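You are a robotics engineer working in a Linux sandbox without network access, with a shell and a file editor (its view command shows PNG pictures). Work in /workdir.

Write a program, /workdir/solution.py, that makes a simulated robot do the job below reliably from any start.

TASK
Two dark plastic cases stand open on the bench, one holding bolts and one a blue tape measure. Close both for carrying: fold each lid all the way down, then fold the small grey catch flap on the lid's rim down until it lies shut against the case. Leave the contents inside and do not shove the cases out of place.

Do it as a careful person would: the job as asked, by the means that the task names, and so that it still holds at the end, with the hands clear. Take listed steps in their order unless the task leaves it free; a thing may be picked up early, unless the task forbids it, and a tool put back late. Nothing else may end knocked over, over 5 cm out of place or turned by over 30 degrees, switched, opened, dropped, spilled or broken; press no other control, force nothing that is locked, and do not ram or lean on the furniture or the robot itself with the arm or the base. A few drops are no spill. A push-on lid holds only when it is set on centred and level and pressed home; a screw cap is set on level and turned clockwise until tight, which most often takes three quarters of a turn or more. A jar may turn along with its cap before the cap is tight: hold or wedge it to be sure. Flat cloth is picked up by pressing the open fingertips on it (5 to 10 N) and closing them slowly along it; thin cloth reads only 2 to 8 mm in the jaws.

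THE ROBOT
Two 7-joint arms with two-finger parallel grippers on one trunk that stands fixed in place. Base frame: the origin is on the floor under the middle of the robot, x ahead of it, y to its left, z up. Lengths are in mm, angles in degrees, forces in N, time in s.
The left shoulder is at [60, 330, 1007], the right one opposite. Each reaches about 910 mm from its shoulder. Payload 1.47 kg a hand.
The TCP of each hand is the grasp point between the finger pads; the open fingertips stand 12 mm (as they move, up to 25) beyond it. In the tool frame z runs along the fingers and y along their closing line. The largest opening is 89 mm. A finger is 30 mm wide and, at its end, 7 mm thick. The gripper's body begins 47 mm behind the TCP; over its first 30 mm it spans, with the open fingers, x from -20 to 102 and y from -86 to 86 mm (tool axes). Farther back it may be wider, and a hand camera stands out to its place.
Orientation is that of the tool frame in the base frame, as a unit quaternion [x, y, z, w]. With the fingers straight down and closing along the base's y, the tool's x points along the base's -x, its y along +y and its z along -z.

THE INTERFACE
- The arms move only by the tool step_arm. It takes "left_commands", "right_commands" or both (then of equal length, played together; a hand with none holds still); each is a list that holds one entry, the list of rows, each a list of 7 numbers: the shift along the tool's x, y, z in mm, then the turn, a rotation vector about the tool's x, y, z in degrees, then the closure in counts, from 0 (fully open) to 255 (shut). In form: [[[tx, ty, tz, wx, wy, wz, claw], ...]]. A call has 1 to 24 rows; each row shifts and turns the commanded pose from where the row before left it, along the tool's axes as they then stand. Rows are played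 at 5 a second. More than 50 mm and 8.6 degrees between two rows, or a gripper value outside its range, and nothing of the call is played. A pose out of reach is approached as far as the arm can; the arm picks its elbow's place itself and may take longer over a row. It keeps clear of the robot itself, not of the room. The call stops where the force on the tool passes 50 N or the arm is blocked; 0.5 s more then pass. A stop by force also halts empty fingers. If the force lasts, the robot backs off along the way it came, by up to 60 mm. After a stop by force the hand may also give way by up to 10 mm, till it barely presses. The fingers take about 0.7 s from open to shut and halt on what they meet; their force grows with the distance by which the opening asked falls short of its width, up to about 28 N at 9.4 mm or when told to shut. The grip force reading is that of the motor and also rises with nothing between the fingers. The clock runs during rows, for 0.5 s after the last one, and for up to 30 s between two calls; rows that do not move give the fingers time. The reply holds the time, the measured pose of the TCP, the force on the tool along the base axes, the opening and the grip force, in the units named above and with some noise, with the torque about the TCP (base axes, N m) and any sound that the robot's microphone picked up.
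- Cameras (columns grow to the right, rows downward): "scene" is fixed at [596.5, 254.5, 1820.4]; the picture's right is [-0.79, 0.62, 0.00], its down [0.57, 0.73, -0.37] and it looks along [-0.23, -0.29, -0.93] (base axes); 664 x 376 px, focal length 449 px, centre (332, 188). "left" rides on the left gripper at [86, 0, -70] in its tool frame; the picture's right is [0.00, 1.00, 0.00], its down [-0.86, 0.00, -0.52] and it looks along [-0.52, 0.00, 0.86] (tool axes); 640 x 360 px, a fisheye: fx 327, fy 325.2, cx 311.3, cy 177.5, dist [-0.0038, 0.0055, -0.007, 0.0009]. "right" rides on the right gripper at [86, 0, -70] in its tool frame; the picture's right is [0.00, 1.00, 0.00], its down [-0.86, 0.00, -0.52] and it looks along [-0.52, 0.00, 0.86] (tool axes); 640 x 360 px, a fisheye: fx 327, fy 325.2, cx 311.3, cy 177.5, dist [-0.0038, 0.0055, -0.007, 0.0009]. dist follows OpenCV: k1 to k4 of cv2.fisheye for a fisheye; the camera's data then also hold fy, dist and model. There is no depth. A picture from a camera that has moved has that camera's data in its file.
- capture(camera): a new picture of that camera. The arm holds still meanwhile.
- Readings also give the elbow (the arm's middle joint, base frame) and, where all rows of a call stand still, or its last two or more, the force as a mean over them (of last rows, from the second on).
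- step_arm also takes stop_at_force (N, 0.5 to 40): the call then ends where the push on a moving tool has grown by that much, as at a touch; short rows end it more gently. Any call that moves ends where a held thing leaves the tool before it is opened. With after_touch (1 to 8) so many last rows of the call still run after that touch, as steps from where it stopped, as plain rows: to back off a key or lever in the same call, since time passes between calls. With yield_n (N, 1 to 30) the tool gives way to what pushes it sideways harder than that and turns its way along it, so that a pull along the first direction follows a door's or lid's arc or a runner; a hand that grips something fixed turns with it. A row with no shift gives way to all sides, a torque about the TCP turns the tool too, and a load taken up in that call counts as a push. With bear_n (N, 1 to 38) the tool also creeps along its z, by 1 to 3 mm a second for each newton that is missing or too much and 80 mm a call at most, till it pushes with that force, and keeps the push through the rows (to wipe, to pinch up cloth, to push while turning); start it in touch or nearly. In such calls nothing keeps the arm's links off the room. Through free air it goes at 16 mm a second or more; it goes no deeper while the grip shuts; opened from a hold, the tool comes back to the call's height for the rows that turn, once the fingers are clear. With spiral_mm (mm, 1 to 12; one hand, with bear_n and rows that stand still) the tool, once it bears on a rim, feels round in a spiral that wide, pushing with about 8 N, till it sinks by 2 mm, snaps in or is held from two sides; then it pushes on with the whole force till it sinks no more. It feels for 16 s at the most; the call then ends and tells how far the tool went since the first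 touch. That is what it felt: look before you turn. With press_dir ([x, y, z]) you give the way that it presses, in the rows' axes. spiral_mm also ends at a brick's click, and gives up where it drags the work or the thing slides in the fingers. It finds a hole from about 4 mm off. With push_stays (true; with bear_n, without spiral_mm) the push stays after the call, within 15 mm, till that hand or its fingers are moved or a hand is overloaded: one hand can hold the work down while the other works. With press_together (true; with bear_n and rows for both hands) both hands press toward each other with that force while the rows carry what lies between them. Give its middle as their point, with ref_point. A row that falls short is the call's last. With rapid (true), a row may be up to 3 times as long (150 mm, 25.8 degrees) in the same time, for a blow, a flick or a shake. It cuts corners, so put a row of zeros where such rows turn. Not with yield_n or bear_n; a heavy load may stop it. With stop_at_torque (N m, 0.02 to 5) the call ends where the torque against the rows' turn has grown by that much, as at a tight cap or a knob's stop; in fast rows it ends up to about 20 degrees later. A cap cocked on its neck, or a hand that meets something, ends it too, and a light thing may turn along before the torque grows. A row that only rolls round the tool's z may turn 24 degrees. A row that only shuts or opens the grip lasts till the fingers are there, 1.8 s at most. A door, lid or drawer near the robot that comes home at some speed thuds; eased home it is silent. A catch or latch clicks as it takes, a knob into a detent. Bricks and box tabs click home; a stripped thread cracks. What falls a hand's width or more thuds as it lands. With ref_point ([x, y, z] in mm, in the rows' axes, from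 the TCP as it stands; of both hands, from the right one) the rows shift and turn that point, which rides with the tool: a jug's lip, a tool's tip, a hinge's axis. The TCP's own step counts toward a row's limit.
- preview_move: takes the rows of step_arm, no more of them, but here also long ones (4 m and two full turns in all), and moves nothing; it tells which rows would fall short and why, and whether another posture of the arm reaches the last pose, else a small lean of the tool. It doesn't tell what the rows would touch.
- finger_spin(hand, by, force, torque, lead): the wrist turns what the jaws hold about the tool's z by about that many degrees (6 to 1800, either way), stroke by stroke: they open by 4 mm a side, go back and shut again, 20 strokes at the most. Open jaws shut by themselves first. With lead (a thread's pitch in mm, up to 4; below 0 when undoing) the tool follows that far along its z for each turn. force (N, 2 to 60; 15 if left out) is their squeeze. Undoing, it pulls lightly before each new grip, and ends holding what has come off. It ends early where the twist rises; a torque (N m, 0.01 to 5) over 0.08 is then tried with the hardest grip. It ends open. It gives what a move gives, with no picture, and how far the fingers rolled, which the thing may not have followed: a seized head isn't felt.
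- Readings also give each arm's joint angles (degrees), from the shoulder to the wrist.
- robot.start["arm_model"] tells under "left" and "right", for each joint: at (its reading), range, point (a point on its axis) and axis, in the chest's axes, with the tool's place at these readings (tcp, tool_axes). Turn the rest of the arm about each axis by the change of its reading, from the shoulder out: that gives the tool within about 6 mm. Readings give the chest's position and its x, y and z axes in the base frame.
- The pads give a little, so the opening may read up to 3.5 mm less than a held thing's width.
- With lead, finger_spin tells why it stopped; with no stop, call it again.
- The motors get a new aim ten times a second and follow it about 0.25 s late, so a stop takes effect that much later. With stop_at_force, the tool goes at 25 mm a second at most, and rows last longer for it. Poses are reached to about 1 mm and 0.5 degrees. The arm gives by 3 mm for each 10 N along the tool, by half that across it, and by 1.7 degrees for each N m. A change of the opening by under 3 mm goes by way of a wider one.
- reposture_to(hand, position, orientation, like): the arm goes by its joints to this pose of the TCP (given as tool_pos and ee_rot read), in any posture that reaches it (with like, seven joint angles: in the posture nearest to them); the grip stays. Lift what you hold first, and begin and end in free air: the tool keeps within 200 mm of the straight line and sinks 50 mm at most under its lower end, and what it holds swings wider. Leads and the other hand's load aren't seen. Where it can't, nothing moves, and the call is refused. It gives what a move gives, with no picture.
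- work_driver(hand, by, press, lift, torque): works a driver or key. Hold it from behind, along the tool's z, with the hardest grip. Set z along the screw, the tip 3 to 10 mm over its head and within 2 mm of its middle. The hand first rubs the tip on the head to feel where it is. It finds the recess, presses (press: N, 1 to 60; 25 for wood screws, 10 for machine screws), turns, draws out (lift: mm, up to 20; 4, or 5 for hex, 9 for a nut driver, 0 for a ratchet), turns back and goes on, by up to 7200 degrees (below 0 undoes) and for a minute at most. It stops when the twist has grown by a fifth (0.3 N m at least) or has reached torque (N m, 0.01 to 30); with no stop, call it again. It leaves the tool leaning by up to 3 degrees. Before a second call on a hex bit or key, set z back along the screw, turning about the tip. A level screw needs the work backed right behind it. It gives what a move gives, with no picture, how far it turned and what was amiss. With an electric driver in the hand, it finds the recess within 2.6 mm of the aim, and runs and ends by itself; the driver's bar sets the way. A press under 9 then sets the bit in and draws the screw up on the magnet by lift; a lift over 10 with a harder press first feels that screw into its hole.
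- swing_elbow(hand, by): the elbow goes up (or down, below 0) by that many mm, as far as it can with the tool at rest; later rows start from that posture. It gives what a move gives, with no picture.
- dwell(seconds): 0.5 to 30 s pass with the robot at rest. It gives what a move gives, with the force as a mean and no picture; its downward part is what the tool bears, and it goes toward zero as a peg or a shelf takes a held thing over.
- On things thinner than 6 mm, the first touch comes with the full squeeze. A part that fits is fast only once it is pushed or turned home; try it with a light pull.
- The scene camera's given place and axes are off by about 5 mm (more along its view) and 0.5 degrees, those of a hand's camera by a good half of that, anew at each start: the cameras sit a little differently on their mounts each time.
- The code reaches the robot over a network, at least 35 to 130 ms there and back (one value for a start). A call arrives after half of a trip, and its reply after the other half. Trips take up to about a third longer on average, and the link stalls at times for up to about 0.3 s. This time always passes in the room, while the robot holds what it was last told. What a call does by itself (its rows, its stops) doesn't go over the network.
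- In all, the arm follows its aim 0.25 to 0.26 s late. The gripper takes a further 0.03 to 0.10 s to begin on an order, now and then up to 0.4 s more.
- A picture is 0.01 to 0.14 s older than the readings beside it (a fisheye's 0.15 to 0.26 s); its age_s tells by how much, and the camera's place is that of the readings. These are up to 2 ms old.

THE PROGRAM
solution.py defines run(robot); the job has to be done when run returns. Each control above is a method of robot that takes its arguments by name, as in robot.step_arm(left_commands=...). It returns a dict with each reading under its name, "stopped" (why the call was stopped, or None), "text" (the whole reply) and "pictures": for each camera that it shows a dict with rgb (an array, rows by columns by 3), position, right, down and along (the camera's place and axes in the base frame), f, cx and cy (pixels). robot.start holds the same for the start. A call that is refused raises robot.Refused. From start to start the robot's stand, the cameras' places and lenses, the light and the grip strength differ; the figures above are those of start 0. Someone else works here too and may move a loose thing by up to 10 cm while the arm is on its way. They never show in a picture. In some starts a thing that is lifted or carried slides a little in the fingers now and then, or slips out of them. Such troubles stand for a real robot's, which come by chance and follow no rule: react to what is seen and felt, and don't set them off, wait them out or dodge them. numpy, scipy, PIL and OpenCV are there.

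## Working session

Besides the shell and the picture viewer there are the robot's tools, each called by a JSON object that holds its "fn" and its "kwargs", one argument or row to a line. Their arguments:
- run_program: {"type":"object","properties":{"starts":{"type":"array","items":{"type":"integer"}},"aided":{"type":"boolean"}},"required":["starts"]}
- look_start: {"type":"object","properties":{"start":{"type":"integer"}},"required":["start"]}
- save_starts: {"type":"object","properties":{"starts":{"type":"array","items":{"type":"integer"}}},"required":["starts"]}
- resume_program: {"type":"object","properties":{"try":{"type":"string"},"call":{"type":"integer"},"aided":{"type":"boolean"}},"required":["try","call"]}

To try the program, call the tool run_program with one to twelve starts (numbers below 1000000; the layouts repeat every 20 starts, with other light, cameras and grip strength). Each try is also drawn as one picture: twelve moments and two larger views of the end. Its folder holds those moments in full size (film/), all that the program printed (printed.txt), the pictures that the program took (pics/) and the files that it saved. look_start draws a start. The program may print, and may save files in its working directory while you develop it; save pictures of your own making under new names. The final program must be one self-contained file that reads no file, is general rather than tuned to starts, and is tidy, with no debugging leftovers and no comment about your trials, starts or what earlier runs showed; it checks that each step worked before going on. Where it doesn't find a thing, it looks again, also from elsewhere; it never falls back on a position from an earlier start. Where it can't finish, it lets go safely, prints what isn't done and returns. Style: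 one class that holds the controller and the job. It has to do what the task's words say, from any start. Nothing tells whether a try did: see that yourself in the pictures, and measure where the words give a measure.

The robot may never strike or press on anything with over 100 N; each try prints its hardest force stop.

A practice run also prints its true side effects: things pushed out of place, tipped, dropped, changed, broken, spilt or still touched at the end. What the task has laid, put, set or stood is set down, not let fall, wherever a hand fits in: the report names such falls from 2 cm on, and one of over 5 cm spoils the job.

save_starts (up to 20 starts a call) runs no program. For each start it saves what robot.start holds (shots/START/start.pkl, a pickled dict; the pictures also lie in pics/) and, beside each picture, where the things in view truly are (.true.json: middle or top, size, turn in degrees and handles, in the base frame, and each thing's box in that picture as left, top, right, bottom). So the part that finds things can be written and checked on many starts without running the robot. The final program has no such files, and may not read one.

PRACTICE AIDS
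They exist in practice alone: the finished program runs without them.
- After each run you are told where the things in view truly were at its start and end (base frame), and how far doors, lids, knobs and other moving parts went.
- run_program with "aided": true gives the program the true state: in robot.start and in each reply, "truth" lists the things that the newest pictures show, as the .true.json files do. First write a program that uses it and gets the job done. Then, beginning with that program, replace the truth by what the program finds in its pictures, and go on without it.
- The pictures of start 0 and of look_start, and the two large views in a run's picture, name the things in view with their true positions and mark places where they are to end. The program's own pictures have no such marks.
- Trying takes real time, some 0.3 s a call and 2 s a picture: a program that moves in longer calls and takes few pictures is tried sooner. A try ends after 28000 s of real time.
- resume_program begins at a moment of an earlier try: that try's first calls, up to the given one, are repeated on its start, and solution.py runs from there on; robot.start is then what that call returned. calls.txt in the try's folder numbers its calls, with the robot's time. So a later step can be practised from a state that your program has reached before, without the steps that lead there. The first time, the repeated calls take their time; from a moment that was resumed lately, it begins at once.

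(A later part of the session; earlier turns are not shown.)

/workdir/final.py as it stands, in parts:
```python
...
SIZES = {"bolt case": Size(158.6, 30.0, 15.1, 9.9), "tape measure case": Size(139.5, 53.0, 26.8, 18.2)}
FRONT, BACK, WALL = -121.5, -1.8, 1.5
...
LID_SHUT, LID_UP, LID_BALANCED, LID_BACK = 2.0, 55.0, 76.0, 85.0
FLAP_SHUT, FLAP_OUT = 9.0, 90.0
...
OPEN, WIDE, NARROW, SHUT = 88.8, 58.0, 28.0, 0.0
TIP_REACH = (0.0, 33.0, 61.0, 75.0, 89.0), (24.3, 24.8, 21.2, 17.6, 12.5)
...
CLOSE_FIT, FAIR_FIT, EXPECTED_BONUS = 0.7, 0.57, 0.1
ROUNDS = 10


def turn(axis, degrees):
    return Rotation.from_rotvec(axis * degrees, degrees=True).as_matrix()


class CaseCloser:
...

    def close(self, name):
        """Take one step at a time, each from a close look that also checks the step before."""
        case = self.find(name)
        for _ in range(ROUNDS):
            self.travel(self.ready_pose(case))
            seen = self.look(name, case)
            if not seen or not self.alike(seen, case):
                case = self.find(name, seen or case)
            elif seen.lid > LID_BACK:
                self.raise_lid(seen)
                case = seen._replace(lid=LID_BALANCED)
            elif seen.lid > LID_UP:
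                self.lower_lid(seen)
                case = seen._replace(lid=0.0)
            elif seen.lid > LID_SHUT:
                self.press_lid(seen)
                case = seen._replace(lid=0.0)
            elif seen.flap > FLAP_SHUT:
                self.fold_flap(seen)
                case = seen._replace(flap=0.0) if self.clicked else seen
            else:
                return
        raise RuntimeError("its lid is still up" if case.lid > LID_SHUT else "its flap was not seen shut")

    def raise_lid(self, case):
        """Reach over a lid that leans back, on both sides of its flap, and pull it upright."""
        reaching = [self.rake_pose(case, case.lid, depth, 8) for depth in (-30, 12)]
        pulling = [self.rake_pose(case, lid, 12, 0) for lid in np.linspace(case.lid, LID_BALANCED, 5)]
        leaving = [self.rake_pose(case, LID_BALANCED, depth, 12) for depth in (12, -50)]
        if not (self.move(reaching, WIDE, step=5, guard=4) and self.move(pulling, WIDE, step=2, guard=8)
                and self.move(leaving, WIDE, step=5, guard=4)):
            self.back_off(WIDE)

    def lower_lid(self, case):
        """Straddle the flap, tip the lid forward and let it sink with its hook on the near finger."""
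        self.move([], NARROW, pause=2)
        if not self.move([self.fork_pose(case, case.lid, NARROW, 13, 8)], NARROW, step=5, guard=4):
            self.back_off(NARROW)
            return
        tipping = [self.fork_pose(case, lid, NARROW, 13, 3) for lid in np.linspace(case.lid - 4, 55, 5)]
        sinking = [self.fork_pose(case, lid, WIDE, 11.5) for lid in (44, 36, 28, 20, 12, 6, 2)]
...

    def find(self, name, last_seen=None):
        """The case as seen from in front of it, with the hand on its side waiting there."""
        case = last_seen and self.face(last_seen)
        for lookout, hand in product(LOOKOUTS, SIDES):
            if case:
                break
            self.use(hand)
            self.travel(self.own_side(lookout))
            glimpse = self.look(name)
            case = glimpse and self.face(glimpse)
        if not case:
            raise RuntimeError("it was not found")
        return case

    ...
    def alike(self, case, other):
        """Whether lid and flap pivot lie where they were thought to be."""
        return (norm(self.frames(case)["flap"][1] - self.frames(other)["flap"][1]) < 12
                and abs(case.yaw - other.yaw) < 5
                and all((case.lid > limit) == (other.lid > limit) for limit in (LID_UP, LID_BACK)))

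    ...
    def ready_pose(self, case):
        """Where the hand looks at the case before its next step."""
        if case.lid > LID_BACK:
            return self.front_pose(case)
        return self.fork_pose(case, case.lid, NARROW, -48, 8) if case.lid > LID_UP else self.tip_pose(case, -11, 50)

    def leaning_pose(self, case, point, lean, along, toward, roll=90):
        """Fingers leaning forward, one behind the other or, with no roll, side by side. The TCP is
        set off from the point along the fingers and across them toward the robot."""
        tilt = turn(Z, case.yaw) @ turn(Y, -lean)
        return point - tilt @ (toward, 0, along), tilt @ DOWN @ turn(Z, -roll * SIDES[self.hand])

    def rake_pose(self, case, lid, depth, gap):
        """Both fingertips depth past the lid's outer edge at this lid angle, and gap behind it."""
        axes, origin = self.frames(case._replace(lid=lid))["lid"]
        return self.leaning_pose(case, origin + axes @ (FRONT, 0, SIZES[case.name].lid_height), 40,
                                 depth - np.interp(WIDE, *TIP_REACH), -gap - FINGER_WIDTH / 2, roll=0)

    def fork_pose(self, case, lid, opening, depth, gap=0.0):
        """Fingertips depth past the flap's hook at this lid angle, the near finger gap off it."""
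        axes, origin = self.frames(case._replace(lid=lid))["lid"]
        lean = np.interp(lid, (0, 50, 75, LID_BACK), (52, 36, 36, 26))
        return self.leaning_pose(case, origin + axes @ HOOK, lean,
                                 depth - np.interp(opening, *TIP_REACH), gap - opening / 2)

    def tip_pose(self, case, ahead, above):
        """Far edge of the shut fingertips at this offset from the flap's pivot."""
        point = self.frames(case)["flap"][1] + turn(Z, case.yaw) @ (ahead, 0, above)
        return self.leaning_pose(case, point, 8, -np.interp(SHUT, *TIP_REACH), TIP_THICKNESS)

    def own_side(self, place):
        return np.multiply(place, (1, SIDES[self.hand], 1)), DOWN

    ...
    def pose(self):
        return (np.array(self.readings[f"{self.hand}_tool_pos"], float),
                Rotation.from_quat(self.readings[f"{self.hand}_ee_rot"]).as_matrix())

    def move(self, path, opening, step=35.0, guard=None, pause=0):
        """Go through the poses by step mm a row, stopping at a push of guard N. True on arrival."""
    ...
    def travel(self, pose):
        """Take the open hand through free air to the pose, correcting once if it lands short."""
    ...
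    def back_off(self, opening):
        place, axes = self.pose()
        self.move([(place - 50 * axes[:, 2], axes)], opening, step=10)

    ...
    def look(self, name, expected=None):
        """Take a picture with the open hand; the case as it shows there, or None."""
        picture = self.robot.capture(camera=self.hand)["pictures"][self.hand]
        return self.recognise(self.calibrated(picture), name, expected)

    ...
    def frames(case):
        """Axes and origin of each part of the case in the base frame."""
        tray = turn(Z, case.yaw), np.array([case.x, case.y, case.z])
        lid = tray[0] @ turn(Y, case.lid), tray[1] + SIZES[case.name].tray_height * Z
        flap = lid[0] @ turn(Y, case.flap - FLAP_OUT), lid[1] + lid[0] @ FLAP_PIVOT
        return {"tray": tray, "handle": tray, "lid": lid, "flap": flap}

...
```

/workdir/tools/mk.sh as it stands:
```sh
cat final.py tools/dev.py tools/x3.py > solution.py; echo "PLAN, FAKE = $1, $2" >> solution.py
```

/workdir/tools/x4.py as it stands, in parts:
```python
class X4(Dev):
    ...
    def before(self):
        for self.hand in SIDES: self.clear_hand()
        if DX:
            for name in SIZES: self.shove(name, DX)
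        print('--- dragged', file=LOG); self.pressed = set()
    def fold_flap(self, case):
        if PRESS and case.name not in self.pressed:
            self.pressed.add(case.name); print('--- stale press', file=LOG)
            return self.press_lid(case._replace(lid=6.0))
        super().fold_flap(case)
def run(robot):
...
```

```bash
cd /workdir && python3 - <<'EOF'
s = open('final.py').read()
def rep(a, b):
    global s
    assert s.count(a) == 1, a
    s = s.replace(a, b)
a = s.index("    def close(self, name):")
b = s.index("    def find(self, name, last_seen=None):")
s = s[:a] + '''    def close(self, name):
        """Take one step at a time, each from a close look that also checks the step before."""
        case, taken = self.find(name), []
        for _ in range(ROUNDS):
            self.travel(self.ready_pose(case))
            seen = self.look(name, case)
            if not seen or not self.alike(seen, case):
                case = self.find(name, seen or case)
                continue
            case, step = seen, self.next_step(seen)
            if not step:
                return
            if taken.count(step) == TRIES_PER_STEP:
                break
            taken.append(step)
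            case = step(case)
        raise RuntimeError("its lid is still up" if case.lid > LID_SHUT else "its flap was not seen shut")

    def next_step(self, case):
        """What is to be done next, if anything. A step returns the case as it should be afterwards."""
        for limit, step in ((LID_BACK, self.raise_lid), (LID_UP, self.lower_lid), (LID_SHUT, self.press_lid)):
            if case.lid > limit:
                return step
        return self.fold_flap if case.flap > FLAP_SHUT else None

    def raise_lid(self, case):
        """Reach over a lid that leans back, on both sides of its flap, and pull it upright."""
        reaching = [self.rake_pose(case, case.lid, depth, 8) for depth in (-30, 12)]
        pulling = [self.rake_pose(case, lid, 12, 0) for lid in np.linspace(case.lid, LID_BALANCED, 5)]
        leaving = [self.rake_pose(case, LID_BALANCED, depth, 12) for depth in (12, -50)]
        if (self.move(reaching, WIDE, step=5, guard=4) and self.move(pulling, WIDE, step=2, guard=8)
                and self.move(leaving, WIDE, step=5, guard=4)):
            return case._replace(lid=LID_BALANCED)
        self.back_off(WIDE)
        return case

    def lower_lid(self, case):
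        """Straddle the flap, tip the lid forward and let it sink with its hook on the near finger."""
        self.move([], NARROW, pause=2)
        if not self.move([self.fork_pose(case, case.lid, NARROW, 13, 8)], NARROW, step=5, guard=4):
            self.back_off(NARROW)
            return case
        tipping = [self.fork_pose(case, lid, NARROW, 13, 3) for lid in np.linspace(case.lid - 4, 55, 5)]
        sinking = [self.fork_pose(case, lid, WIDE, 11.5) for lid in (44, 36, 28, 20, 12, 6, 2)]
        if (self.move(tipping, NARROW, step=3, guard=8)
                and self.move([self.fork_pose(case, 50, WIDE, 12)], WIDE, step=3, guard=8)
                and self.move(sinking, WIDE, step=5, guard=8)
                and self.move([self.fork_pose(case, -0.2, WIDE, 11.5)], WIDE, step=0.25, guard=5)
                and self.move([self.fork_pose(case, -1.8, WIDE, 11.5)], WIDE, step=1, guard=5)):
            place, axes = self.pose()
            leaving = [(place + turn(Z, case.yaw) @ shift, axes) for shift in ((-25, 0, 0), (-35, 0, 50))]
            self.move(leaving, WIDE, step=12)
        else:
            self.back_off(WIDE)
        return case._replace(lid=0.0)

    def press_lid(self, case):
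        """Press a lid that stands ajar lightly down, near its front edge."""
        shut = case._replace(lid=0.0)
        self.move([], SHUT, pause=2)
        if self.move([self.press_pose(case, 25)], SHUT, step=10):
            self.move([self.press_pose(shut, -3)], SHUT, step=2, guard=5)
        self.back_off(SHUT)
        return shut

    def fold_flap(self, case):
        """Stroke the flap down with the shut fingertips, then nudge it in until it clicks."""
        self.move([], SHUT, pause=2)
        self.clicked = False
        if self.move([self.tip_pose(case, -10, 14)], SHUT, step=10):
            for ahead in range(-10, -5):
                if not self.move([self.tip_pose(case, ahead, -17)], SHUT, step=2, guard=6) or self.clicked:
                    break
        place, axes = self.pose()
        self.move([(place + turn(Z, case.yaw) @ (-8, 0, 5), axes), self.tip_pose(case, -11, 50)], SHUT, step=10)
        return case._replace(flap=0.0) if self.clicked else case

''' + s[b:]
rep("ROUNDS = 10\n", "ROUNDS, TRIES_PER_STEP = 14, 4\n")
rep('''    def own_side(self, place):
''', '''    def press_pose(self, case, above):
        """The shut fingertips this far above the lid, near its front edge."""
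        axes, origin = self.frames(case)["lid"]
        point = origin + axes @ (FRONT + 15, 0, SIZES[case.name].lid_height) + above * Z
        return self.leaning_pose(case, point, 8, -np.interp(SHUT, *TIP_REACH), 0)

    def own_side(self, place):
''')
rep('''        """Whether lid and flap pivot lie where they were thought to be."""''',
    '''        """Whether the case and its lid lie as they were thought to."""''')
open('final.py', 'w').write(s)
EOF
python3 -m pyflakes final.py 2>&1 | head; awk 'length > 120' final.py
cat final.py tools/dev.py tools/x4.py > solution.py; echo "DX, PRESS = 95, 1" >> solution.py
```

```text
python3.13: No module named pyflakes
```

{"fn": "run_program", "kwargs": {
  "starts": [3],
  "aided": true
}}

```text
start 3: the program crashed; ended at 84 s after 37 calls; force stops 0; side effects: far case was pushed out of place; back case was pushed out of place; picture: runs/023_start3/film.png
truly, at the start (base frame, mm): cable case lid middle [586.0, 200.0, 992.0], turned to 73.9 degrees (shut 0.0, open 110.0); cable case catch middle [564.0, 200.0, 1061.0], turned to 90.0 degrees (shut 0.0, open 90.0); sensor case lid middle [615.0, -50.0, 1018.0], turned to 74.0 degrees (shut 0.0, open 110.0); sensor case catch middle [584.0, -50.0, 1084.0], turned to 90.0 degrees (shut 0.0, open 90.0); ten-millimetre bolt middle [500.0, 200.0, 913.0], turned -90.0 degrees; ten-millimetre bolt middle [530.0, 200.0, 913.0], turned -90.0 degrees; cable case middle [518.0, 200.0, 917.0], turned -90.0 degrees; ten-millimetre bolt middle [560.0, 200.0, 913.0], turned -90.0 degrees; charger case catch middle [715.0, 295.0, 1197.0], turned to -0.0 degrees (shut 0.0, open 90.0); tape measure middle [550.0, -50.0, 937.0], turned -90.0 degrees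; sensor case middle [538.0, -50.0, 928.0], turned -90.0 degrees; bit case catch middle [714.0, -91.0, 1258.0], turned to -0.0 degrees (shut 0.0, open 90.0); copper wire reel middle [500.0, -268.0, 932.0], turned -90.0 degrees; charger case middle [768.0, 295.0, 1184.0], turned -90.0 degrees; charger case lid middle [780.0, 295.0, 1212.0], turned to -0.0 degrees (shut 0.0, open 110.0)
truly, at the end (base frame, mm): cable case lid middle [631.0, 199.0, 941.0], turned to -0.0 degrees (shut 0.0, open 110.0); cable case catch middle [565.0, 199.0, 928.0], turned to -0.0 degrees (shut 0.0, open 90.0); sensor case lid middle [714.0, -51.0, 1018.0], turned to 73.8 degrees (shut 0.0, open 110.0); sensor case catch middle [683.0, -51.0, 1084.0], turned to 90.0 degrees (shut 0.0, open 90.0); cable case middle [619.0, 199.0, 917.0], turned -90.0 degrees; charger case catch middle [715.0, 295.0, 1197.0], turned to -0.0 degrees (shut 0.0, open 90.0); tape measure middle [648.0, -51.0, 937.0], turned -90.0 degrees; sensor case middle [637.0, -51.0, 928.0], turned -90.0 degrees; dial gauge stand middle [791.0, 65.0, 962.0], turned -90.0 degrees; charger case middle [768.0, 295.0, 1184.0], turned -90.0 degrees; charger case lid middle [780.0, 295.0, 1212.0], turned to -0.0 degrees (shut 0.0, open 110.0); copper wire reel middle [500.0, -268.0, 932.0], turned -90.0 degrees; bit case catch middle [714.0, -91.0, 1258.0], turned to -0.0 degrees (shut 0.0, open 90.0); bit case middle [768.0, -91.0, 1247.0], turned -90.0 degrees
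truly, parts that move: cable case lid turns from 0 (shut) to 110 (open) degrees: 73.9 at the start, -0 to 73.9 on the way, -0 at the end; cable case catch turns from 0 (shut) to 90 (open) degrees: 90 at the start, -0 to 90 on the way, -0 at the end; sensor case lid turns from 0 (shut) to 110 (open) degrees: 74 at the start, 73.8 to 74.1 on the way, 73.8 at the end; sensor case catch turns from 0 (shut) to 90 (open) degrees: 90 at the start, 90 to 90 on the way, 90 at the end; charger case catch turns from 0 (shut) to 90 (open) degrees: -0 at the start, -0 to -0 on the way, -0 at the end; bit case catch turns from 0 (shut) to 90 (open) degrees: -0 at the start, -0 to -0 on the way, -0 at the end; charger case lid turns from 0 (shut) to 110 (open) degrees: -0 at the start, -0 to -0 on the way, -0 at the end; bit case lid turns from 0 (shut) to 110 (open) degrees: -0 at the start, -0 to -0 on the way, -0 at the end
Traceback (most recent call last):
  File "solution.py", line 621, in run
    try: d.run()
         ~~~~~^^
  File "solution.py", line 76, in run
    self.close(name)
    ~~~~~~~~~~^^^^^^
  File "solution.py", line 86, in close
    self.travel(self.ready_pose(case))
                ~~~~~~~~~~~~~~~^^^^^^
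  File "solution.py", line 192, in ready_pose
    if case.lid > LID_BACK:
       ^^^^^^^^
AttributeError: 'NoneType' object has no attribute 'lid'
```

```bash
cd /workdir && sed -i 's/        super().fold_flap(case)/        return super().fold_flap(case)/' tools/x4.py && cut -c1-100 runs/023_start3/calls.txt | sed -n 14,24p; cat final.py tools/dev.py tools/x4.py > solution.py; echo "DX, PRESS = 0, 1" >> solution.py
```

```text
14 34.6 s step_arm
15 39.9 s step_arm
16 40.9 s step_arm
17 44.9 s step_arm
18 48.6 s step_arm
19 49.8 s step_arm
20 51.0 s step_arm
21 52.1 s step_arm
22 53.3 s step_arm
23 53.4 s capture
24 57.5 s step_arm
```

{"fn": "resume_program", "kwargs": {
  "try": "023_start3",
  "call": 18,
  "aided": true
}}

```text
start 3: the program ran to its end; ended at 139 s after 52 calls; force stops 0; side effects: back case was pushed out of place; far case was pushed out of place; picture: runs/024_start3/film.png
truly, at the start (base frame, mm): cable case lid middle [586.0, 200.0, 992.0], turned to 73.9 degrees (shut 0.0, open 110.0); cable case catch middle [564.0, 200.0, 1061.0], turned to 90.0 degrees (shut 0.0, open 90.0); sensor case lid middle [615.0, -50.0, 1018.0], turned to 74.0 degrees (shut 0.0, open 110.0); sensor case catch middle [584.0, -50.0, 1084.0], turned to 90.0 degrees (shut 0.0, open 90.0); ten-millimetre bolt middle [500.0, 200.0, 913.0], turned -90.0 degrees; ten-millimetre bolt middle [530.0, 200.0, 913.0], turned -90.0 degrees; cable case middle [518.0, 200.0, 917.0], turned -90.0 degrees; ten-millimetre bolt middle [560.0, 200.0, 913.0], turned -90.0 degrees; charger case catch middle [715.0, 295.0, 1197.0], turned to -0.0 degrees (shut 0.0, open 90.0); tape measure middle [550.0, -50.0, 937.0], turned -90.0 degrees;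 sensor case middle [538.0, -50.0, 928.0], turned -90.0 degrees; bit case catch middle [714.0, -91.0, 1258.0], turned to -0.0 degrees (shut 0.0, open 90.0); copper wire reel middle [500.0, -268.0, 932.0], turned -90.0 degrees; charger case middle [768.0, 295.0, 1184.0], turned -90.0 degrees; charger case lid middle [780.0, 295.0, 1212.0], turned to -0.0 degrees (shut 0.0, open 110.0)
truly, at the end (base frame, mm): cable case lid middle [630.0, 199.0, 941.0], turned to -0.0 degrees (shut 0.0, open 110.0); cable case catch middle [564.0, 199.0, 928.0], turned to 0.1 degrees (shut 0.0, open 90.0); sensor case lid middle [714.0, -51.0, 1018.0], turned to 73.8 degrees (shut 0.0, open 110.0); sensor case catch middle [683.0, -51.0, 1084.0], turned to 90.0 degrees (shut 0.0, open 90.0); copper wire reel middle [500.0, -268.0, 932.0], turned -90.0 degrees; socket set case catch middle [714.0, -259.0, 1262.0], turned to -0.0 degrees (shut 0.0, open 90.0); charger case catch middle [715.0, 295.0, 1197.0], turned to -0.0 degrees (shut 0.0, open 90.0); bit case catch middle [714.0, -91.0, 1258.0], turned to -0.0 degrees (shut 0.0, open 90.0); socket set case middle [768.0, -259.0, 1249.0], turned -90.0 degrees
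truly, parts that move: cable case lid turns from 0 (shut) to 110 (open) degrees: 73.9 at the start, -0 to 73.9 on the way, -0 at the end; cable case catch turns from 0 (shut) to 90 (open) degrees: 90 at the start, 0.1 to 90 on the way, 0.1 at the end; sensor case lid turns from 0 (shut) to 110 (open) degrees: 74 at the start, 73.8 to 74.1 on the way, 73.8 at the end; sensor case catch turns from 0 (shut) to 90 (open) degrees: 90 at the start, 90 to 90 on the way, 90 at the end; charger case catch turns from 0 (shut) to 90 (open) degrees: -0 at the start, -0 to -0 on the way, -0 at the end; bit case catch turns from 0 (shut) to 90 (open) degrees: -0 at the start, -0 to -0 on the way, -0 at the end; charger case lid turns from 0 (shut) to 110 (open) degrees: -0 at the start, -0 to -0 on the way, -0 at the end; bit case lid turns from 0 (shut) to 110 (open) degrees: -0 at the start, -0 to -0 on the way, -0 at the end
The bolt case is closed and its catch is shut.
Not done: the tape measure case is not closed and latched: its lid is still up.
```

```bash
cd /workdir && sed -n '/--- dragged/,$p' runs/024_start3/log.txt | sed -E 's/ mount.*//' | cut -c1-200 | tail -n +23 | head -24
```

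```text
LOOK left bolt [691.4, 199.5, 899.3, 0.2, 0.4, 2.0] 0.7 true [692.0, 199.0, 930.0] yaw -0.0 lid -0.0 flap 0.1
  t=91.7 l ok=1 p=[331, 280, 1251] off=[1.1, -0.2, 0.7] F=[0.3, 0.0, 0.2] w=88.9  
  t=92.9 l ok=1 p=[330, 280, 1250] off=[0.4, 0.2, 0.5] F=[-0.3, -0.6, -0.4] w=88.9  
LOOK left tape [707.9, -50.2, 899.8, -0.8, 28.5, 86.0] 0.74 true [711.0, -51.0, 953.0] yaw -0.0 lid 73.8 flap 90.0
  t=96.3 l ok=1 p=[330, 281, 1250] off=[-0.4, 1.0, -0.5] F=[0.2, -0.4, -0.2] w=88.9  
  t=99.1 r ok=1 p=[529, -48, 1191] off=[1.3, -0.6, 1.0] F=[-0.4, 0.6, 0.3] w=88.5  
LOOK right tape [711.7, -51.9, 903.4, 0.1, 73.4, 90.0] 0.85 true [711.0, -51.0, 953.0] yaw -0.0 lid 73.8 flap 90.0
  t=104.0 r ok=1 p=[636, -51, 1156] off=[-1.7, 0.8, -0.5] F=[-1.1, -0.7, -0.4] w=88.5  
LOOK right tape [710.5, -51.7, 900.0, 0.0, 74.0, 90.0] 0.87 true [711.0, -51.0, 953.0] yaw -0.0 lid 73.8 flap 90.0
  t=106.1 r ok=1 p=[636, -51, 1156] off= F=[0.1, 0.7, -0.3] w=28.6  
  t=108.4 r ok=0 p=[653, -51, 1131] off=[-20.2, 0.8, 26.4] F=[-1.2, -0.4, -0.1] w=27.9 stopped in row 8 (right hand): the force on the tool changed 
  t=110.1 r ok=1 p=[624, -51, 1171] off=[0.4, 0.2, -0.1] F=[0.2, 0.0, -0.2] w=28.8  
  t=111.3 r ok=1 p=[639, -52, 1154] off=[1.1, -0.4, 0.2] F=[0.4, 0.6, -0.2] w=88.9  
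LOOK right tape [710.6, -51.2, 899.9, 0.0, 73.9, 90.0] 0.88 true [711.0, -51.0, 953.0] yaw -0.0 lid 73.8 flap 90.0
  t=113.5 r ok=1 p=[638, -52, 1154] off= F=[0.3, 0.8, -0.6] w=27.3  
  t=115.6 r ok=0 p=[654, -52, 1130] off=[-19.8, -1.2, 25.8] F=[-2.0, -0.6, -0.5] w=27.3 stopped in row 8 (right hand): the force on the tool changed 
  t=117.4 r ok=1 p=[624, -52, 1171] off=[0.4, 0.2, 0.1] F=[0.3, -0.1, 0.2] w=27.3  
  t=118.6 r ok=1 p=[637, -51, 1153] off=[-0.3, 0.2, -0.7] F=[-0.7, 0.0, 2.0] w=88.6  
LOOK right tape [710.5, -51.4, 900.3, -0.0, 73.9, 90.0] 0.88 true [711.0, -51.0, 953.0] yaw -0.0 lid 73.8 flap 90.0
  t=121.0 r ok=1 p=[638, -52, 1153] off= F=[-0.1, 0.1, 0.3] w=28.4  
  t=123.1 r ok=0 p=[653, -51, 1133] off=[-19.8, 0.8, 28.6] F=[-2.6, 0.0, 0.5] w=28.3 stopped in row 8 (right hand): the force on the tool changed 
  t=124.9 r ok=1 p=[623, -51, 1173] off=[-0.5, -0.2, -0.3] F=[0.5, 0.0, 0.4] w=28.6  
  t=126.1 r ok=1 p=[638, -52, 1154] off=[0.7, -1.1, 0.4] F=[0.2, 0.0, 0.4] w=89.0  
LOOK right tape [710.8, -51.5, 900.2, -0.0, 73.9, 90.0] 0.88 true [711.0, -51.0, 953.0] yaw -0.0 lid 73.8 flap 90.0
```

View /workdir/runs/024_start3/film.png

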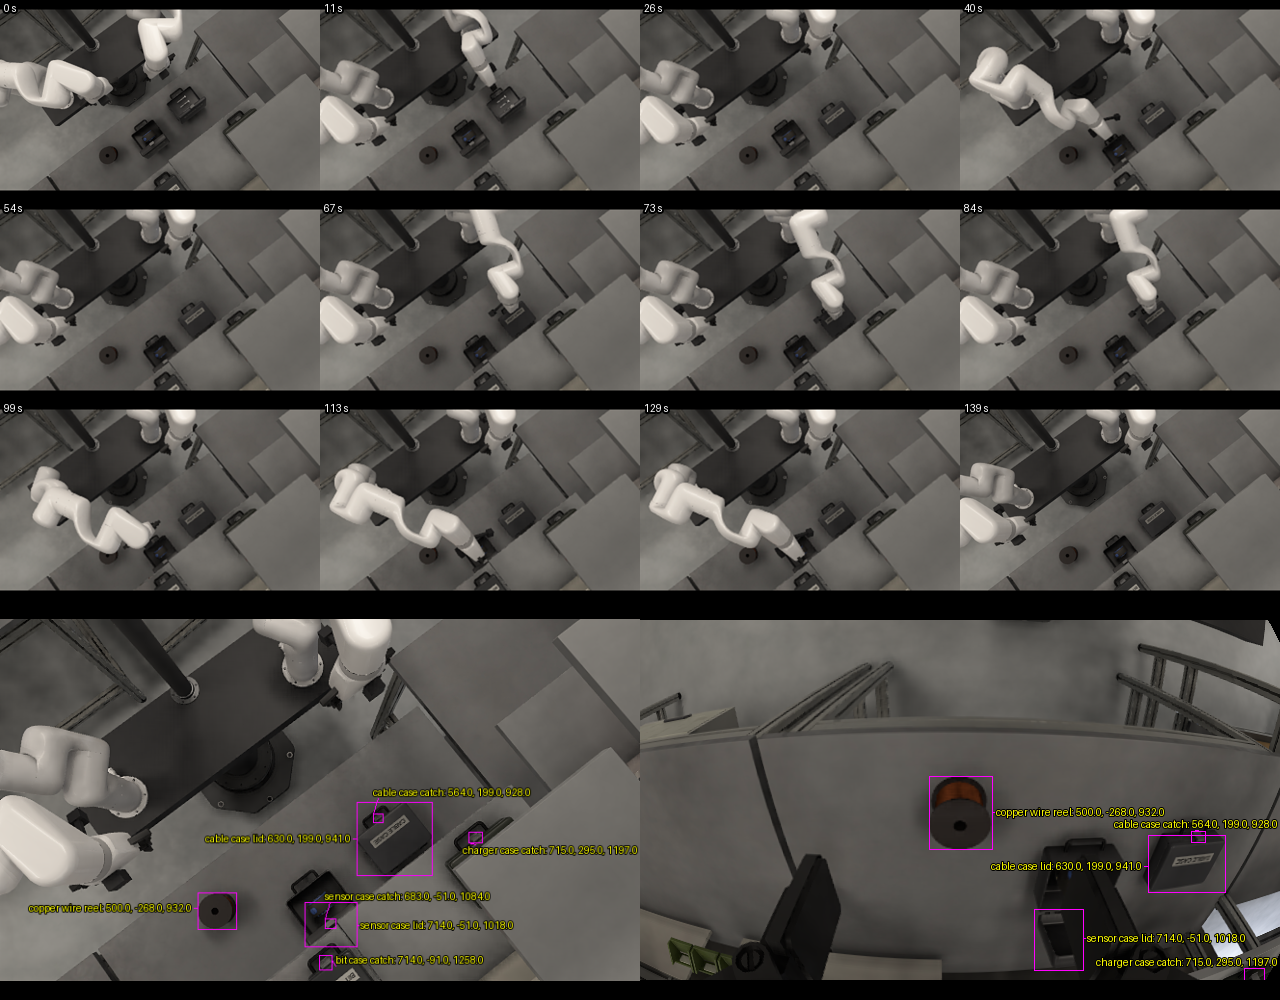

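```bash
cd /workdir && sh tools/mk.sh 3 1
```

```text
(no output)
```

{"fn": "run_program", "kwargs": {
  "starts": [4,5,6],
  "aided": true
}}

```text
start 4: the program ran to its end; ended at 144 s after 64 calls; force stops 0; side effects: none; picture: runs/025_start4/film.png
truly, at the start (base frame, mm): cable case lid middle [586.0, 100.0, 992.0], turned to 73.9 degrees (shut 0.0, open 110.0); cable case catch middle [564.0, 100.0, 1061.0], turned to 90.0 degrees (shut 0.0, open 90.0); sensor case lid middle [615.0, -150.0, 1018.0], turned to 74.0 degrees (shut 0.0, open 110.0); sensor case catch middle [584.0, -150.0, 1084.0], turned to 90.0 degrees (shut 0.0, open 90.0); ten-millimetre bolt middle [500.0, 100.0, 913.0], turned -90.0 degrees; charger case catch middle [714.0, 195.0, 1197.0], turned to -0.0 degrees (shut 0.0, open 90.0); bit case catch middle [714.0, -191.0, 1258.0], turned to -0.0 degrees (shut 0.0, open 90.0); ten-millimetre bolt middle [530.0, 100.0, 913.0], turned -90.0 degrees; cable case middle [518.0, 100.0, 917.0], turned -90.0 degrees
truly, at the end (base frame, mm): cable case lid middle [533.0, 100.0, 941.0], turned to -0.0 degrees (shut 0.0, open 110.0); cable case catch middle [467.0, 99.0, 928.0], turned to -0.0 degrees (shut 0.0, open 90.0); sensor case lid middle [551.0, -150.0, 973.0], turned to -0.0 degrees (shut 0.0, open 110.0); sensor case catch middle [485.0, -150.0, 951.0], turned to 0.1 degrees (shut 0.0, open 90.0); copper wire reel middle [500.0, -368.0, 932.0], turned -90.0 degrees; socket set case catch middle [714.0, -359.0, 1262.0], turned to -0.0 degrees (shut 0.0, open 90.0); charger case catch middle [714.0, 195.0, 1197.0], turned to -0.0 degrees (shut 0.0, open 90.0); bit case catch middle [714.0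, -191.0, 1258.0], turned to -0.0 degrees (shut 0.0, open 90.0); tape measure middle [550.0, -150.0, 937.0], turned -90.0 degrees; sensor case middle [539.0, -150.0, 928.0], turned -90.0 degrees; cable case middle [521.0, 100.0, 917.0], turned -90.0 degrees
truly, parts that move: cable case lid turns from 0 (shut) to 110 (open) degrees: 73.9 at the start, -0 to 73.9 on the way, -0 at the end; cable case catch turns from 0 (shut) to 90 (open) degrees: 90 at the start, -0 to 90 on the way, -0 at the end; sensor case lid turns from 0 (shut) to 110 (open) degrees: 74 at the start, -0 to 74 on the way, -0 at the end; sensor case catch turns from 0 (shut) to 90 (open) degrees: 90 at the start, 0.1 to 90 on the way, 0.1 at the end; charger case catch turns from 0 (shut) to 90 (open) degrees: -0 at the start, -0 to -0 on the way, -0 at the end; bit case catch turns from 0 (shut) to 90 (open) degrees: -0 at the start, -0 to -0 on the way, -0 at the end; socket set case catch turns from 0 (shut) to 90 (open) degrees: -0 at the start, -0 to -0 on the way, -0 at the end; bit case lid turns from 0 (shut) to 110 (open) degrees: -0 at the start, -0 to -0 on the way, -0 at the end
The bolt case is closed and its catch is shut.
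The tape measure case is closed and its catch is shut.

start 5: the program ran to its end; ended at 144 s after 62 calls; force stops 0; side effects: none; picture: runs/025_start5/film.png
truly, at the start (base frame, mm): cable case lid middle [586.0, 150.0, 992.0], turned to 73.9 degrees (shut 0.0, open 110.0); cable case catch middle [564.0, 150.0, 1061.0], turned to 90.0 degrees (shut 0.0, open 90.0); sensor case lid middle [615.0, -100.0, 1018.0], turned to 74.0 degrees (shut 0.0, open 110.0); sensor case catch middle [584.0, -100.0, 1084.0], turned to 90.0 degrees (shut 0.0, open 90.0); bit case catch middle [714.0, -141.0, 1258.0], turned to -0.0 degrees (shut 0.0, open 90.0); tape measure middle [550.0, -100.0, 937.0], turned -90.0 degrees; ten-millimetre bolt middle [500.0, 150.0, 913.0], turned -90.0 degrees; sensor case middle [538.0, -100.0, 928.0], turned -90.0 degrees
truly, at the end (base frame, mm): cable case lid middle [533.0, 150.0, 941.0], turned to -0.0 degrees (shut 0.0, open 110.0); cable case catch middle [468.0, 151.0, 928.0], turned to -0.0 degrees (shut 0.0, open 90.0); sensor case lid middle [551.0, -100.0, 973.0], turned to -0.0 degrees (shut 0.0, open 110.0); sensor case catch middle [485.0, -100.0, 951.0], turned to -0.0 degrees (shut 0.0, open 90.0); copper wire reel middle [500.0, -318.0, 932.0], turned -90.0 degrees; socket set case catch middle [714.0, -309.0, 1262.0], turned to -0.0 degrees (shut 0.0, open 90.0); charger case catch middle [714.0, 245.0, 1197.0], turned to -0.0 degrees (shut 0.0, open 90.0); bit case catch middle [714.0, -141.0, 1258.0], turned to -0.0 degrees (shut 0.0, open 90.0); cable case middle [521.0, 150.0, 917.0], turned -90.0 degrees; tape measure middle [550.0, -100.0, 937.0], turned -90.0 degrees;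 sensor case middle [539.0, -100.0, 928.0], turned -90.0 degrees; socket set case middle [768.0, -309.0, 1249.0], turned -90.0 degrees
truly, parts that move: cable case lid turns from 0 (shut) to 110 (open) degrees: 73.9 at the start, -0 to 73.9 on the way, -0 at the end; cable case catch turns from 0 (shut) to 90 (open) degrees: 90 at the start, -0 to 90 on the way, -0 at the end; sensor case lid turns from 0 (shut) to 110 (open) degrees: 74 at the start, -0 to 74 on the way, -0 at the end; sensor case catch turns from 0 (shut) to 90 (open) degrees: 90 at the start, -0 to 90 on the way, -0 at the end; bit case catch turns from 0 (shut) to 90 (open) degrees: -0 at the start, -0 to -0 on the way, -0 at the end; socket set case catch turns from 0 (shut) to 90 (open) degrees: -0 at the start, -0 to -0 on the way, -0 at the end; bit case lid turns from 0 (shut) to 110 (open) degrees: -0 at the start, -0 to -0 on the way, -0 at the end; charger case catch turns from 0 (shut) to 90 (open) degrees: -0 at the start, -0 to -0 on the way, -0 at the end
The bolt case is closed and its catch is shut.
The tape measure case is closed and its catch is shut.

start 6: the program ran to its end; ended at 141 s after 62 calls; force stops 0; side effects: none; picture: runs/025_start6/film.png
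truly, at the start (base frame, mm): cable case lid middle [586.0, 200.0, 992.0], turned to 73.9 degrees (shut 0.0, open 110.0); cable case catch middle [564.0, 200.0, 1061.0], turned to 90.0 degrees (shut 0.0, open 90.0); sensor case lid middle [615.0, -50.0, 1018.0], turned to 74.0 degrees (shut 0.0, open 110.0); sensor case catch middle [584.0, -50.0, 1084.0], turned to 90.0 degrees (shut 0.0, open 90.0); tape measure middle [550.0, -50.0, 937.0], turned -90.0 degrees; copper wire reel middle [500.0, -268.0, 932.0], turned -90.0 degrees; sensor case middle [538.0, -50.0, 928.0], turned -90.0 degrees; bit case catch middle [714.0, -91.0, 1258.0], turned to -0.0 degrees (shut 0.0, open 90.0); socket set case catch middle [714.0, -259.0, 1262.0], turned to -0.0 degrees (shut 0.0, open 90.0); bit case middle [768.0, -91.0, 1247.0], turned -90.0 degrees; bit case lid middle [781.0, -91.0, 1272.0], turned to -0.0 degrees (shut 0.0, open 110.0); socket set case middle [768.0, -259.0, 1249.0], turned -90.0 degrees; socket set case lid middle [780.0, -259.0, 1277.0], turned to -0.0 degrees (shut 0.0, open 110.0); ten-millimetre bolt middle [500.0, 200.0, 913.0], turned -90.0 degrees
truly, at the end (base frame, mm): cable case lid middle [534.0, 200.0, 941.0], turned to -0.0 degrees (shut 0.0, open 110.0); cable case catch middle [468.0, 200.0, 928.0], turned to -0.0 degrees (shut 0.0, open 90.0); sensor case lid middle [551.0, -50.0, 973.0], turned to -0.0 degrees (shut 0.0, open 110.0); sensor case catch middle [485.0, -50.0, 951.0], turned to -0.0 degrees (shut 0.0, open 90.0); copper wire reel middle [500.0, -268.0, 932.0], turned -90.0 degrees; socket set case catch middle [714.0, -259.0, 1262.0], turned to -0.0 degrees (shut 0.0, open 90.0); charger case catch middle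 [715.0, 295.0, 1197.0], turned to -0.0 degrees (shut 0.0, open 90.0); cable case middle [522.0, 200.0, 917.0], turned -90.0 degrees; bit case catch middle [714.0, -91.0, 1258.0], turned to -0.0 degrees (shut 0.0, open 90.0); tape measure middle [550.0, -50.0, 937.0], turned -90.0 degrees; socket set case middle [768.0, -259.0, 1249.0], turned -90.0 degrees
truly, parts that move: cable case lid turns from 0 (shut) to 110 (open) degrees: 73.9 at the start, -0 to 73.9 on the way, -0 at the end; cable case catch turns from 0 (shut) to 90 (open) degrees: 90 at the start, -0 to 90 on the way, -0 at the end; sensor case lid turns from 0 (shut) to 110 (open) degrees: 74 at the start, -0 to 74 on the way, -0 at the end; sensor case catch turns from 0 (shut) to 90 (open) degrees: 90 at the start, -0 to 90 on the way, -0 at the end; bit case catch turns from 0 (shut) to 90 (open) degrees: -0 at the start, -0 to -0 on the way, -0 at the end; socket set case catch turns from 0 (shut) to 90 (open) degrees: -0 at the start, -0 to -0 on the way, -0 at the end; bit case lid turns from 0 (shut) to 110 (open) degrees: -0 at the start, -0 to -0 on the way, -0 at the end; socket set case lid turns from 0 (shut) to 110 (open) degrees: -0 at the start, -0 to -0 on the way, -0 at the end
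The bolt case is closed and its catch is shut.
The tape measure case is closed and its catch is shut.
```

```bash
cd /workdir && cp final.py solution.py && sed -n 1,235p solution.py && grep -nE "truth|open\(|pickle|sleep|TODO" solution.py
```

```text
"""Close two open carrying cases: ease each lid down, then fold its catch flap shut.

The hand cameras find a case by fitting an edge model of it to their pictures. Lengths are in
mm and angles in degrees. A case's frame lies on the bench under the middle of its hinge, with
x pointing away from its handle and z up. Lid and flap are shut at an angle of 0.
"""
from collections import namedtuple
from itertools import product

import cv2
import numpy as np
from numpy.linalg import norm
from scipy.spatial.transform import Rotation

Case = namedtuple("Case", "name x y z yaw lid flap")
Size = namedtuple("Size", "width tray_height lid_height handle_height")
# A straight edge between two faces, rounded by radius. A drawn edge is a border on the first
# face; any other shows only as a silhouette. Sign is 1 where its outer side is the lighter one,
# -1 where it is the darker one and 0 where it may be either.
Edge = namedtuple("Edge", "part start end face other_face radius sign drawn")

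X, Y, Z = np.eye(3)

# The cases. Lid and flap points are given from their own pivots, with the flap standing out.
SIZES = {"bolt case": Size(158.6, 30.0, 15.1, 9.9), "tape measure case": Size(139.5, 53.0, 26.8, 18.2)}
FRONT, BACK, WALL = -121.5, -1.8, 1.5
HANDLE_X, HANDLE_Y, HANDLE_RADIUS = -144.3, 35.1, 3.8
LABEL_X, LABEL_SHARE = (-92.9, -70.6), 0.7
FLAP_PIVOT = np.array([-125.0, 0.0, 7.0])
FLAP_PLATE = (-16.6, -10.6, 3.4), (1.6, 10.6, 4.9)
FLAP_ROOT = (-2.5, -11.5, -3.0), (2.5, 11.5, 4.2)
FLAP_END = (-17.7, -10.6, -2.5), (-15.5, 10.6, 8.7)
HOOK = FLAP_PIVOT + (-17.7, 0.0, -2.5)
LID_SHUT, LID_UP, LID_BALANCED, LID_BACK = 2.0, 55.0, 76.0, 85.0
FLAP_SHUT, FLAP_OUT = 9.0, 90.0

# The robot. How far the fingertips reach beyond the TCP depends on the opening.
SIDES = {"left": 1, "right": -1}
DOWN = np.diag([-1.0, 1.0, -1.0])
OPEN, WIDE, NARROW, SHUT = 88.8, 58.0, 28.0, 0.0
TIP_REACH = (0.0, 33.0, 61.0, 75.0, 89.0), (24.3, 24.8, 21.2, 17.6, 12.5)
TIP_THICKNESS, FINGER_WIDTH = 7.0, 30.0
ROWS_PER_CALL = 24

# The search. Places are those of the left hand, and mirrored for the right one.
USUAL_BENCH_HEIGHT = 900.0
REST = (330.0, 280.0, 1250.0)
LOOKOUTS = REST, (400.0, 90.0, 1220.0), (450.0, 330.0, 1200.0), (300.0, 120.0, 1330.0)
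CLOSE_FIT, FAIR_FIT, EXPECTED_BONUS = 0.7, 0.57, 0.1
ROUNDS, TRIES_PER_STEP = 14, 4


def turn(axis, degrees):
    return Rotation.from_rotvec(axis * degrees, degrees=True).as_matrix()


class CaseCloser:
    """Finds the cases, moves the arms and does the job. One hand works while the other rests."""

    def __init__(self, robot):
        self.robot = robot
        self.readings = robot.start
        self.hand = "left"
        self.clicked = False
        self.mounts = {}
        self.models = {name: self.case_model(size) for name, size in SIZES.items()}
        self.fingers = self.finger_model()

    # ------------------------------------------------------------------ the job

    def run(self):
        for self.hand in SIDES:
            self.clear_hand()
        for name in SIZES:
            try:
                self.close(name)
                print(f"The {name} is closed and its catch is shut.")
            except (RuntimeError, self.robot.Refused) as trouble:
                print(f"Not done: the {name} is not closed and latched: {trouble}.")
            self.clear_hand()

    def close(self, name):
        """Take one step at a time, each from a close look that also checks the step before."""
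        case, taken = self.find(name), []
        for _ in range(ROUNDS):
            self.travel(self.ready_pose(case))
            seen = self.look(name, case)
            if not seen or not self.alike(seen, case):
                case = self.find(name, seen or case)
                continue
            case, step = seen, self.next_step(seen)
            if not step:
                return
            if taken.count(step) == TRIES_PER_STEP:
                break
            taken.append(step)
            case = step(case)
        raise RuntimeError("its lid is still up" if case.lid > LID_SHUT else "its flap was not seen shut")

    def next_step(self, case):
        """What is to be done next, if anything. A step returns the case as it should be afterwards."""
        for limit, step in ((LID_BACK, self.raise_lid), (LID_UP, self.lower_lid), (LID_SHUT, self.press_lid)):
            if case.lid > limit:
                return step
        return self.fold_flap if case.flap > FLAP_SHUT else None

    def raise_lid(self, case):
        """Reach over a lid that leans back, on both sides of its flap, and pull it upright."""
        reaching = [self.rake_pose(case, case.lid, depth, 8) for depth in (-30, 12)]
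        pulling = [self.rake_pose(case, lid, 12, 0) for lid in np.linspace(case.lid, LID_BALANCED, 5)]
        leaving = [self.rake_pose(case, LID_BALANCED, depth, 12) for depth in (12, -50)]
        if (self.move(reaching, WIDE, step=5, guard=4) and self.move(pulling, WIDE, step=2, guard=8)
                and self.move(leaving, WIDE, step=5, guard=4)):
            return case._replace(lid=LID_BALANCED)
        self.back_off(WIDE)
        return case

    def lower_lid(self, case):
        """Straddle the flap, tip the lid forward and let it sink with its hook on the near finger."""
        self.move([], NARROW, pause=2)
        if not self.move([self.fork_pose(case, case.lid, NARROW, 13, 8)], NARROW, step=5, guard=4):
            self.back_off(NARROW)
            return case
        tipping = [self.fork_pose(case, lid, NARROW, 13, 3) for lid in np.linspace(case.lid - 4, 55, 5)]
        sinking = [self.fork_pose(case, lid, WIDE, 11.5) for lid in (44, 36, 28, 20, 12, 6, 2)]
        if (self.move(tipping, NARROW, step=3, guard=8)
                and self.move([self.fork_pose(case, 50, WIDE, 12)], WIDE, step=3, guard=8)
                and self.move(sinking, WIDE, step=5, guard=8)
                and self.move([self.fork_pose(case, -0.2, WIDE, 11.5)], WIDE, step=0.25, guard=5)
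                and self.move([self.fork_pose(case, -1.8, WIDE, 11.5)], WIDE, step=1, guard=5)):
            place, axes = self.pose()
            leaving = [(place + turn(Z, case.yaw) @ shift, axes) for shift in ((-25, 0, 0), (-35, 0, 50))]
            self.move(leaving, WIDE, step=12)
        else:
            self.back_off(WIDE)
        return case._replace(lid=0.0)

    def press_lid(self, case):
        """Press a lid that stands ajar lightly down, near its front edge."""
        shut = case._replace(lid=0.0)
        self.move([], SHUT, pause=2)
        if self.move([self.press_pose(case, 25)], SHUT, step=10):
            self.move([self.press_pose(shut, -3)], SHUT, step=2, guard=5)
        self.back_off(SHUT)
        return shut

    def fold_flap(self, case):
        """Stroke the flap down with the shut fingertips, then nudge it in until it clicks."""
        self.move([], SHUT, pause=2)
        self.clicked = False
        if self.move([self.tip_pose(case, -10, 14)], SHUT, step=10):
            for ahead in range(-10, -5):
                if not self.move([self.tip_pose(case, ahead, -17)], SHUT, step=2, guard=6) or self.clicked:
                    break
        place, axes = self.pose()
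        self.move([(place + turn(Z, case.yaw) @ (-8, 0, 5), axes), self.tip_pose(case, -11, 50)], SHUT, step=10)
        return case._replace(flap=0.0) if self.clicked else case

    def find(self, name, last_seen=None):
        """The case as seen from in front of it, with the hand on its side waiting there."""
        case = last_seen and self.face(last_seen)
        for lookout, hand in product(LOOKOUTS, SIDES):
            if case:
                break
            self.use(hand)
            self.travel(self.own_side(lookout))
            glimpse = self.look(name)
            case = glimpse and self.face(glimpse)
        if not case:
            raise RuntimeError("it was not found")
        return case

    def face(self, case):
        self.use("left" if case.y > 0 else "right")
        self.travel(self.front_pose(case))
        return self.look(case.name, case)

    def alike(self, case, other):
        """Whether the case and its lid lie as they were thought to."""
        return (norm(self.frames(case)["flap"][1] - self.frames(other)["flap"][1]) < 12
                and abs(case.yaw - other.yaw) < 5
                and all((case.lid > limit) == (other.lid > limit) for limit in (LID_UP, LID_BACK)))

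    # ------------------------------------------------------------------ poses of the hand

    def front_pose(self, case):
        axes, origin = self.frames(case)["tray"]
        return origin + axes @ (-180, 0, 290), axes @ DOWN

    def ready_pose(self, case):
        """Where the hand looks at the case before its next step."""
        if case.lid > LID_BACK:
            return self.front_pose(case)
        return self.fork_pose(case, case.lid, NARROW, -48, 8) if case.lid > LID_UP else self.tip_pose(case, -11, 50)

    def leaning_pose(self, case, point, lean, along, toward, roll=90):
        """Fingers leaning forward, one behind the other or, with no roll, side by side. The TCP is
        set off from the point along the fingers and across them toward the robot."""
        tilt = turn(Z, case.yaw) @ turn(Y, -lean)
        return point - tilt @ (toward, 0, along), tilt @ DOWN @ turn(Z, -roll * SIDES[self.hand])

    def rake_pose(self, case, lid, depth, gap):
        """Both fingertips depth past the lid's outer edge at this lid angle, and gap behind it."""
        axes, origin = self.frames(case._replace(lid=lid))["lid"]
        return self.leaning_pose(case, origin + axes @ (FRONT, 0, SIZES[case.name].lid_height), 40,
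                                 depth - np.interp(WIDE, *TIP_REACH), -gap - FINGER_WIDTH / 2, roll=0)

    def fork_pose(self, case, lid, opening, depth, gap=0.0):
        """Fingertips depth past the flap's hook at this lid angle, the near finger gap off it."""
        axes, origin = self.frames(case._replace(lid=lid))["lid"]
        lean = np.interp(lid, (0, 50, 75, LID_BACK), (52, 36, 36, 26))
        return self.leaning_pose(case, origin + axes @ HOOK, lean,
                                 depth - np.interp(opening, *TIP_REACH), gap - opening / 2)

    def tip_pose(self, case, ahead, above):
        """Far edge of the shut fingertips at this offset from the flap's pivot."""
        point = self.frames(case)["flap"][1] + turn(Z, case.yaw) @ (ahead, 0, above)
        return self.leaning_pose(case, point, 8, -np.interp(SHUT, *TIP_REACH), TIP_THICKNESS)

    def press_pose(self, case, above):
        """The shut fingertips this far above the lid, near its front edge."""
        axes, origin = self.frames(case)["lid"]
        point = origin + axes @ (FRONT + 15, 0, SIZES[case.name].lid_height) + above * Z
        return self.leaning_pose(case, point, 8, -np.interp(SHUT, *TIP_REACH), 0)

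    def own_side(self, place):
        return np.multiply(place, (1, SIDES[self.hand], 1)), DOWN

    # ------------------------------------------------------------------ moving

    def pose(self):
        return (np.array(self.readings[f"{self.hand}_tool_pos"], float),
                Rotation.from_quat(self.readings[f"{self.hand}_ee_rot"]).as_matrix())

    def move(self, path, opening, step=35.0, guard=None, pause=0):
```

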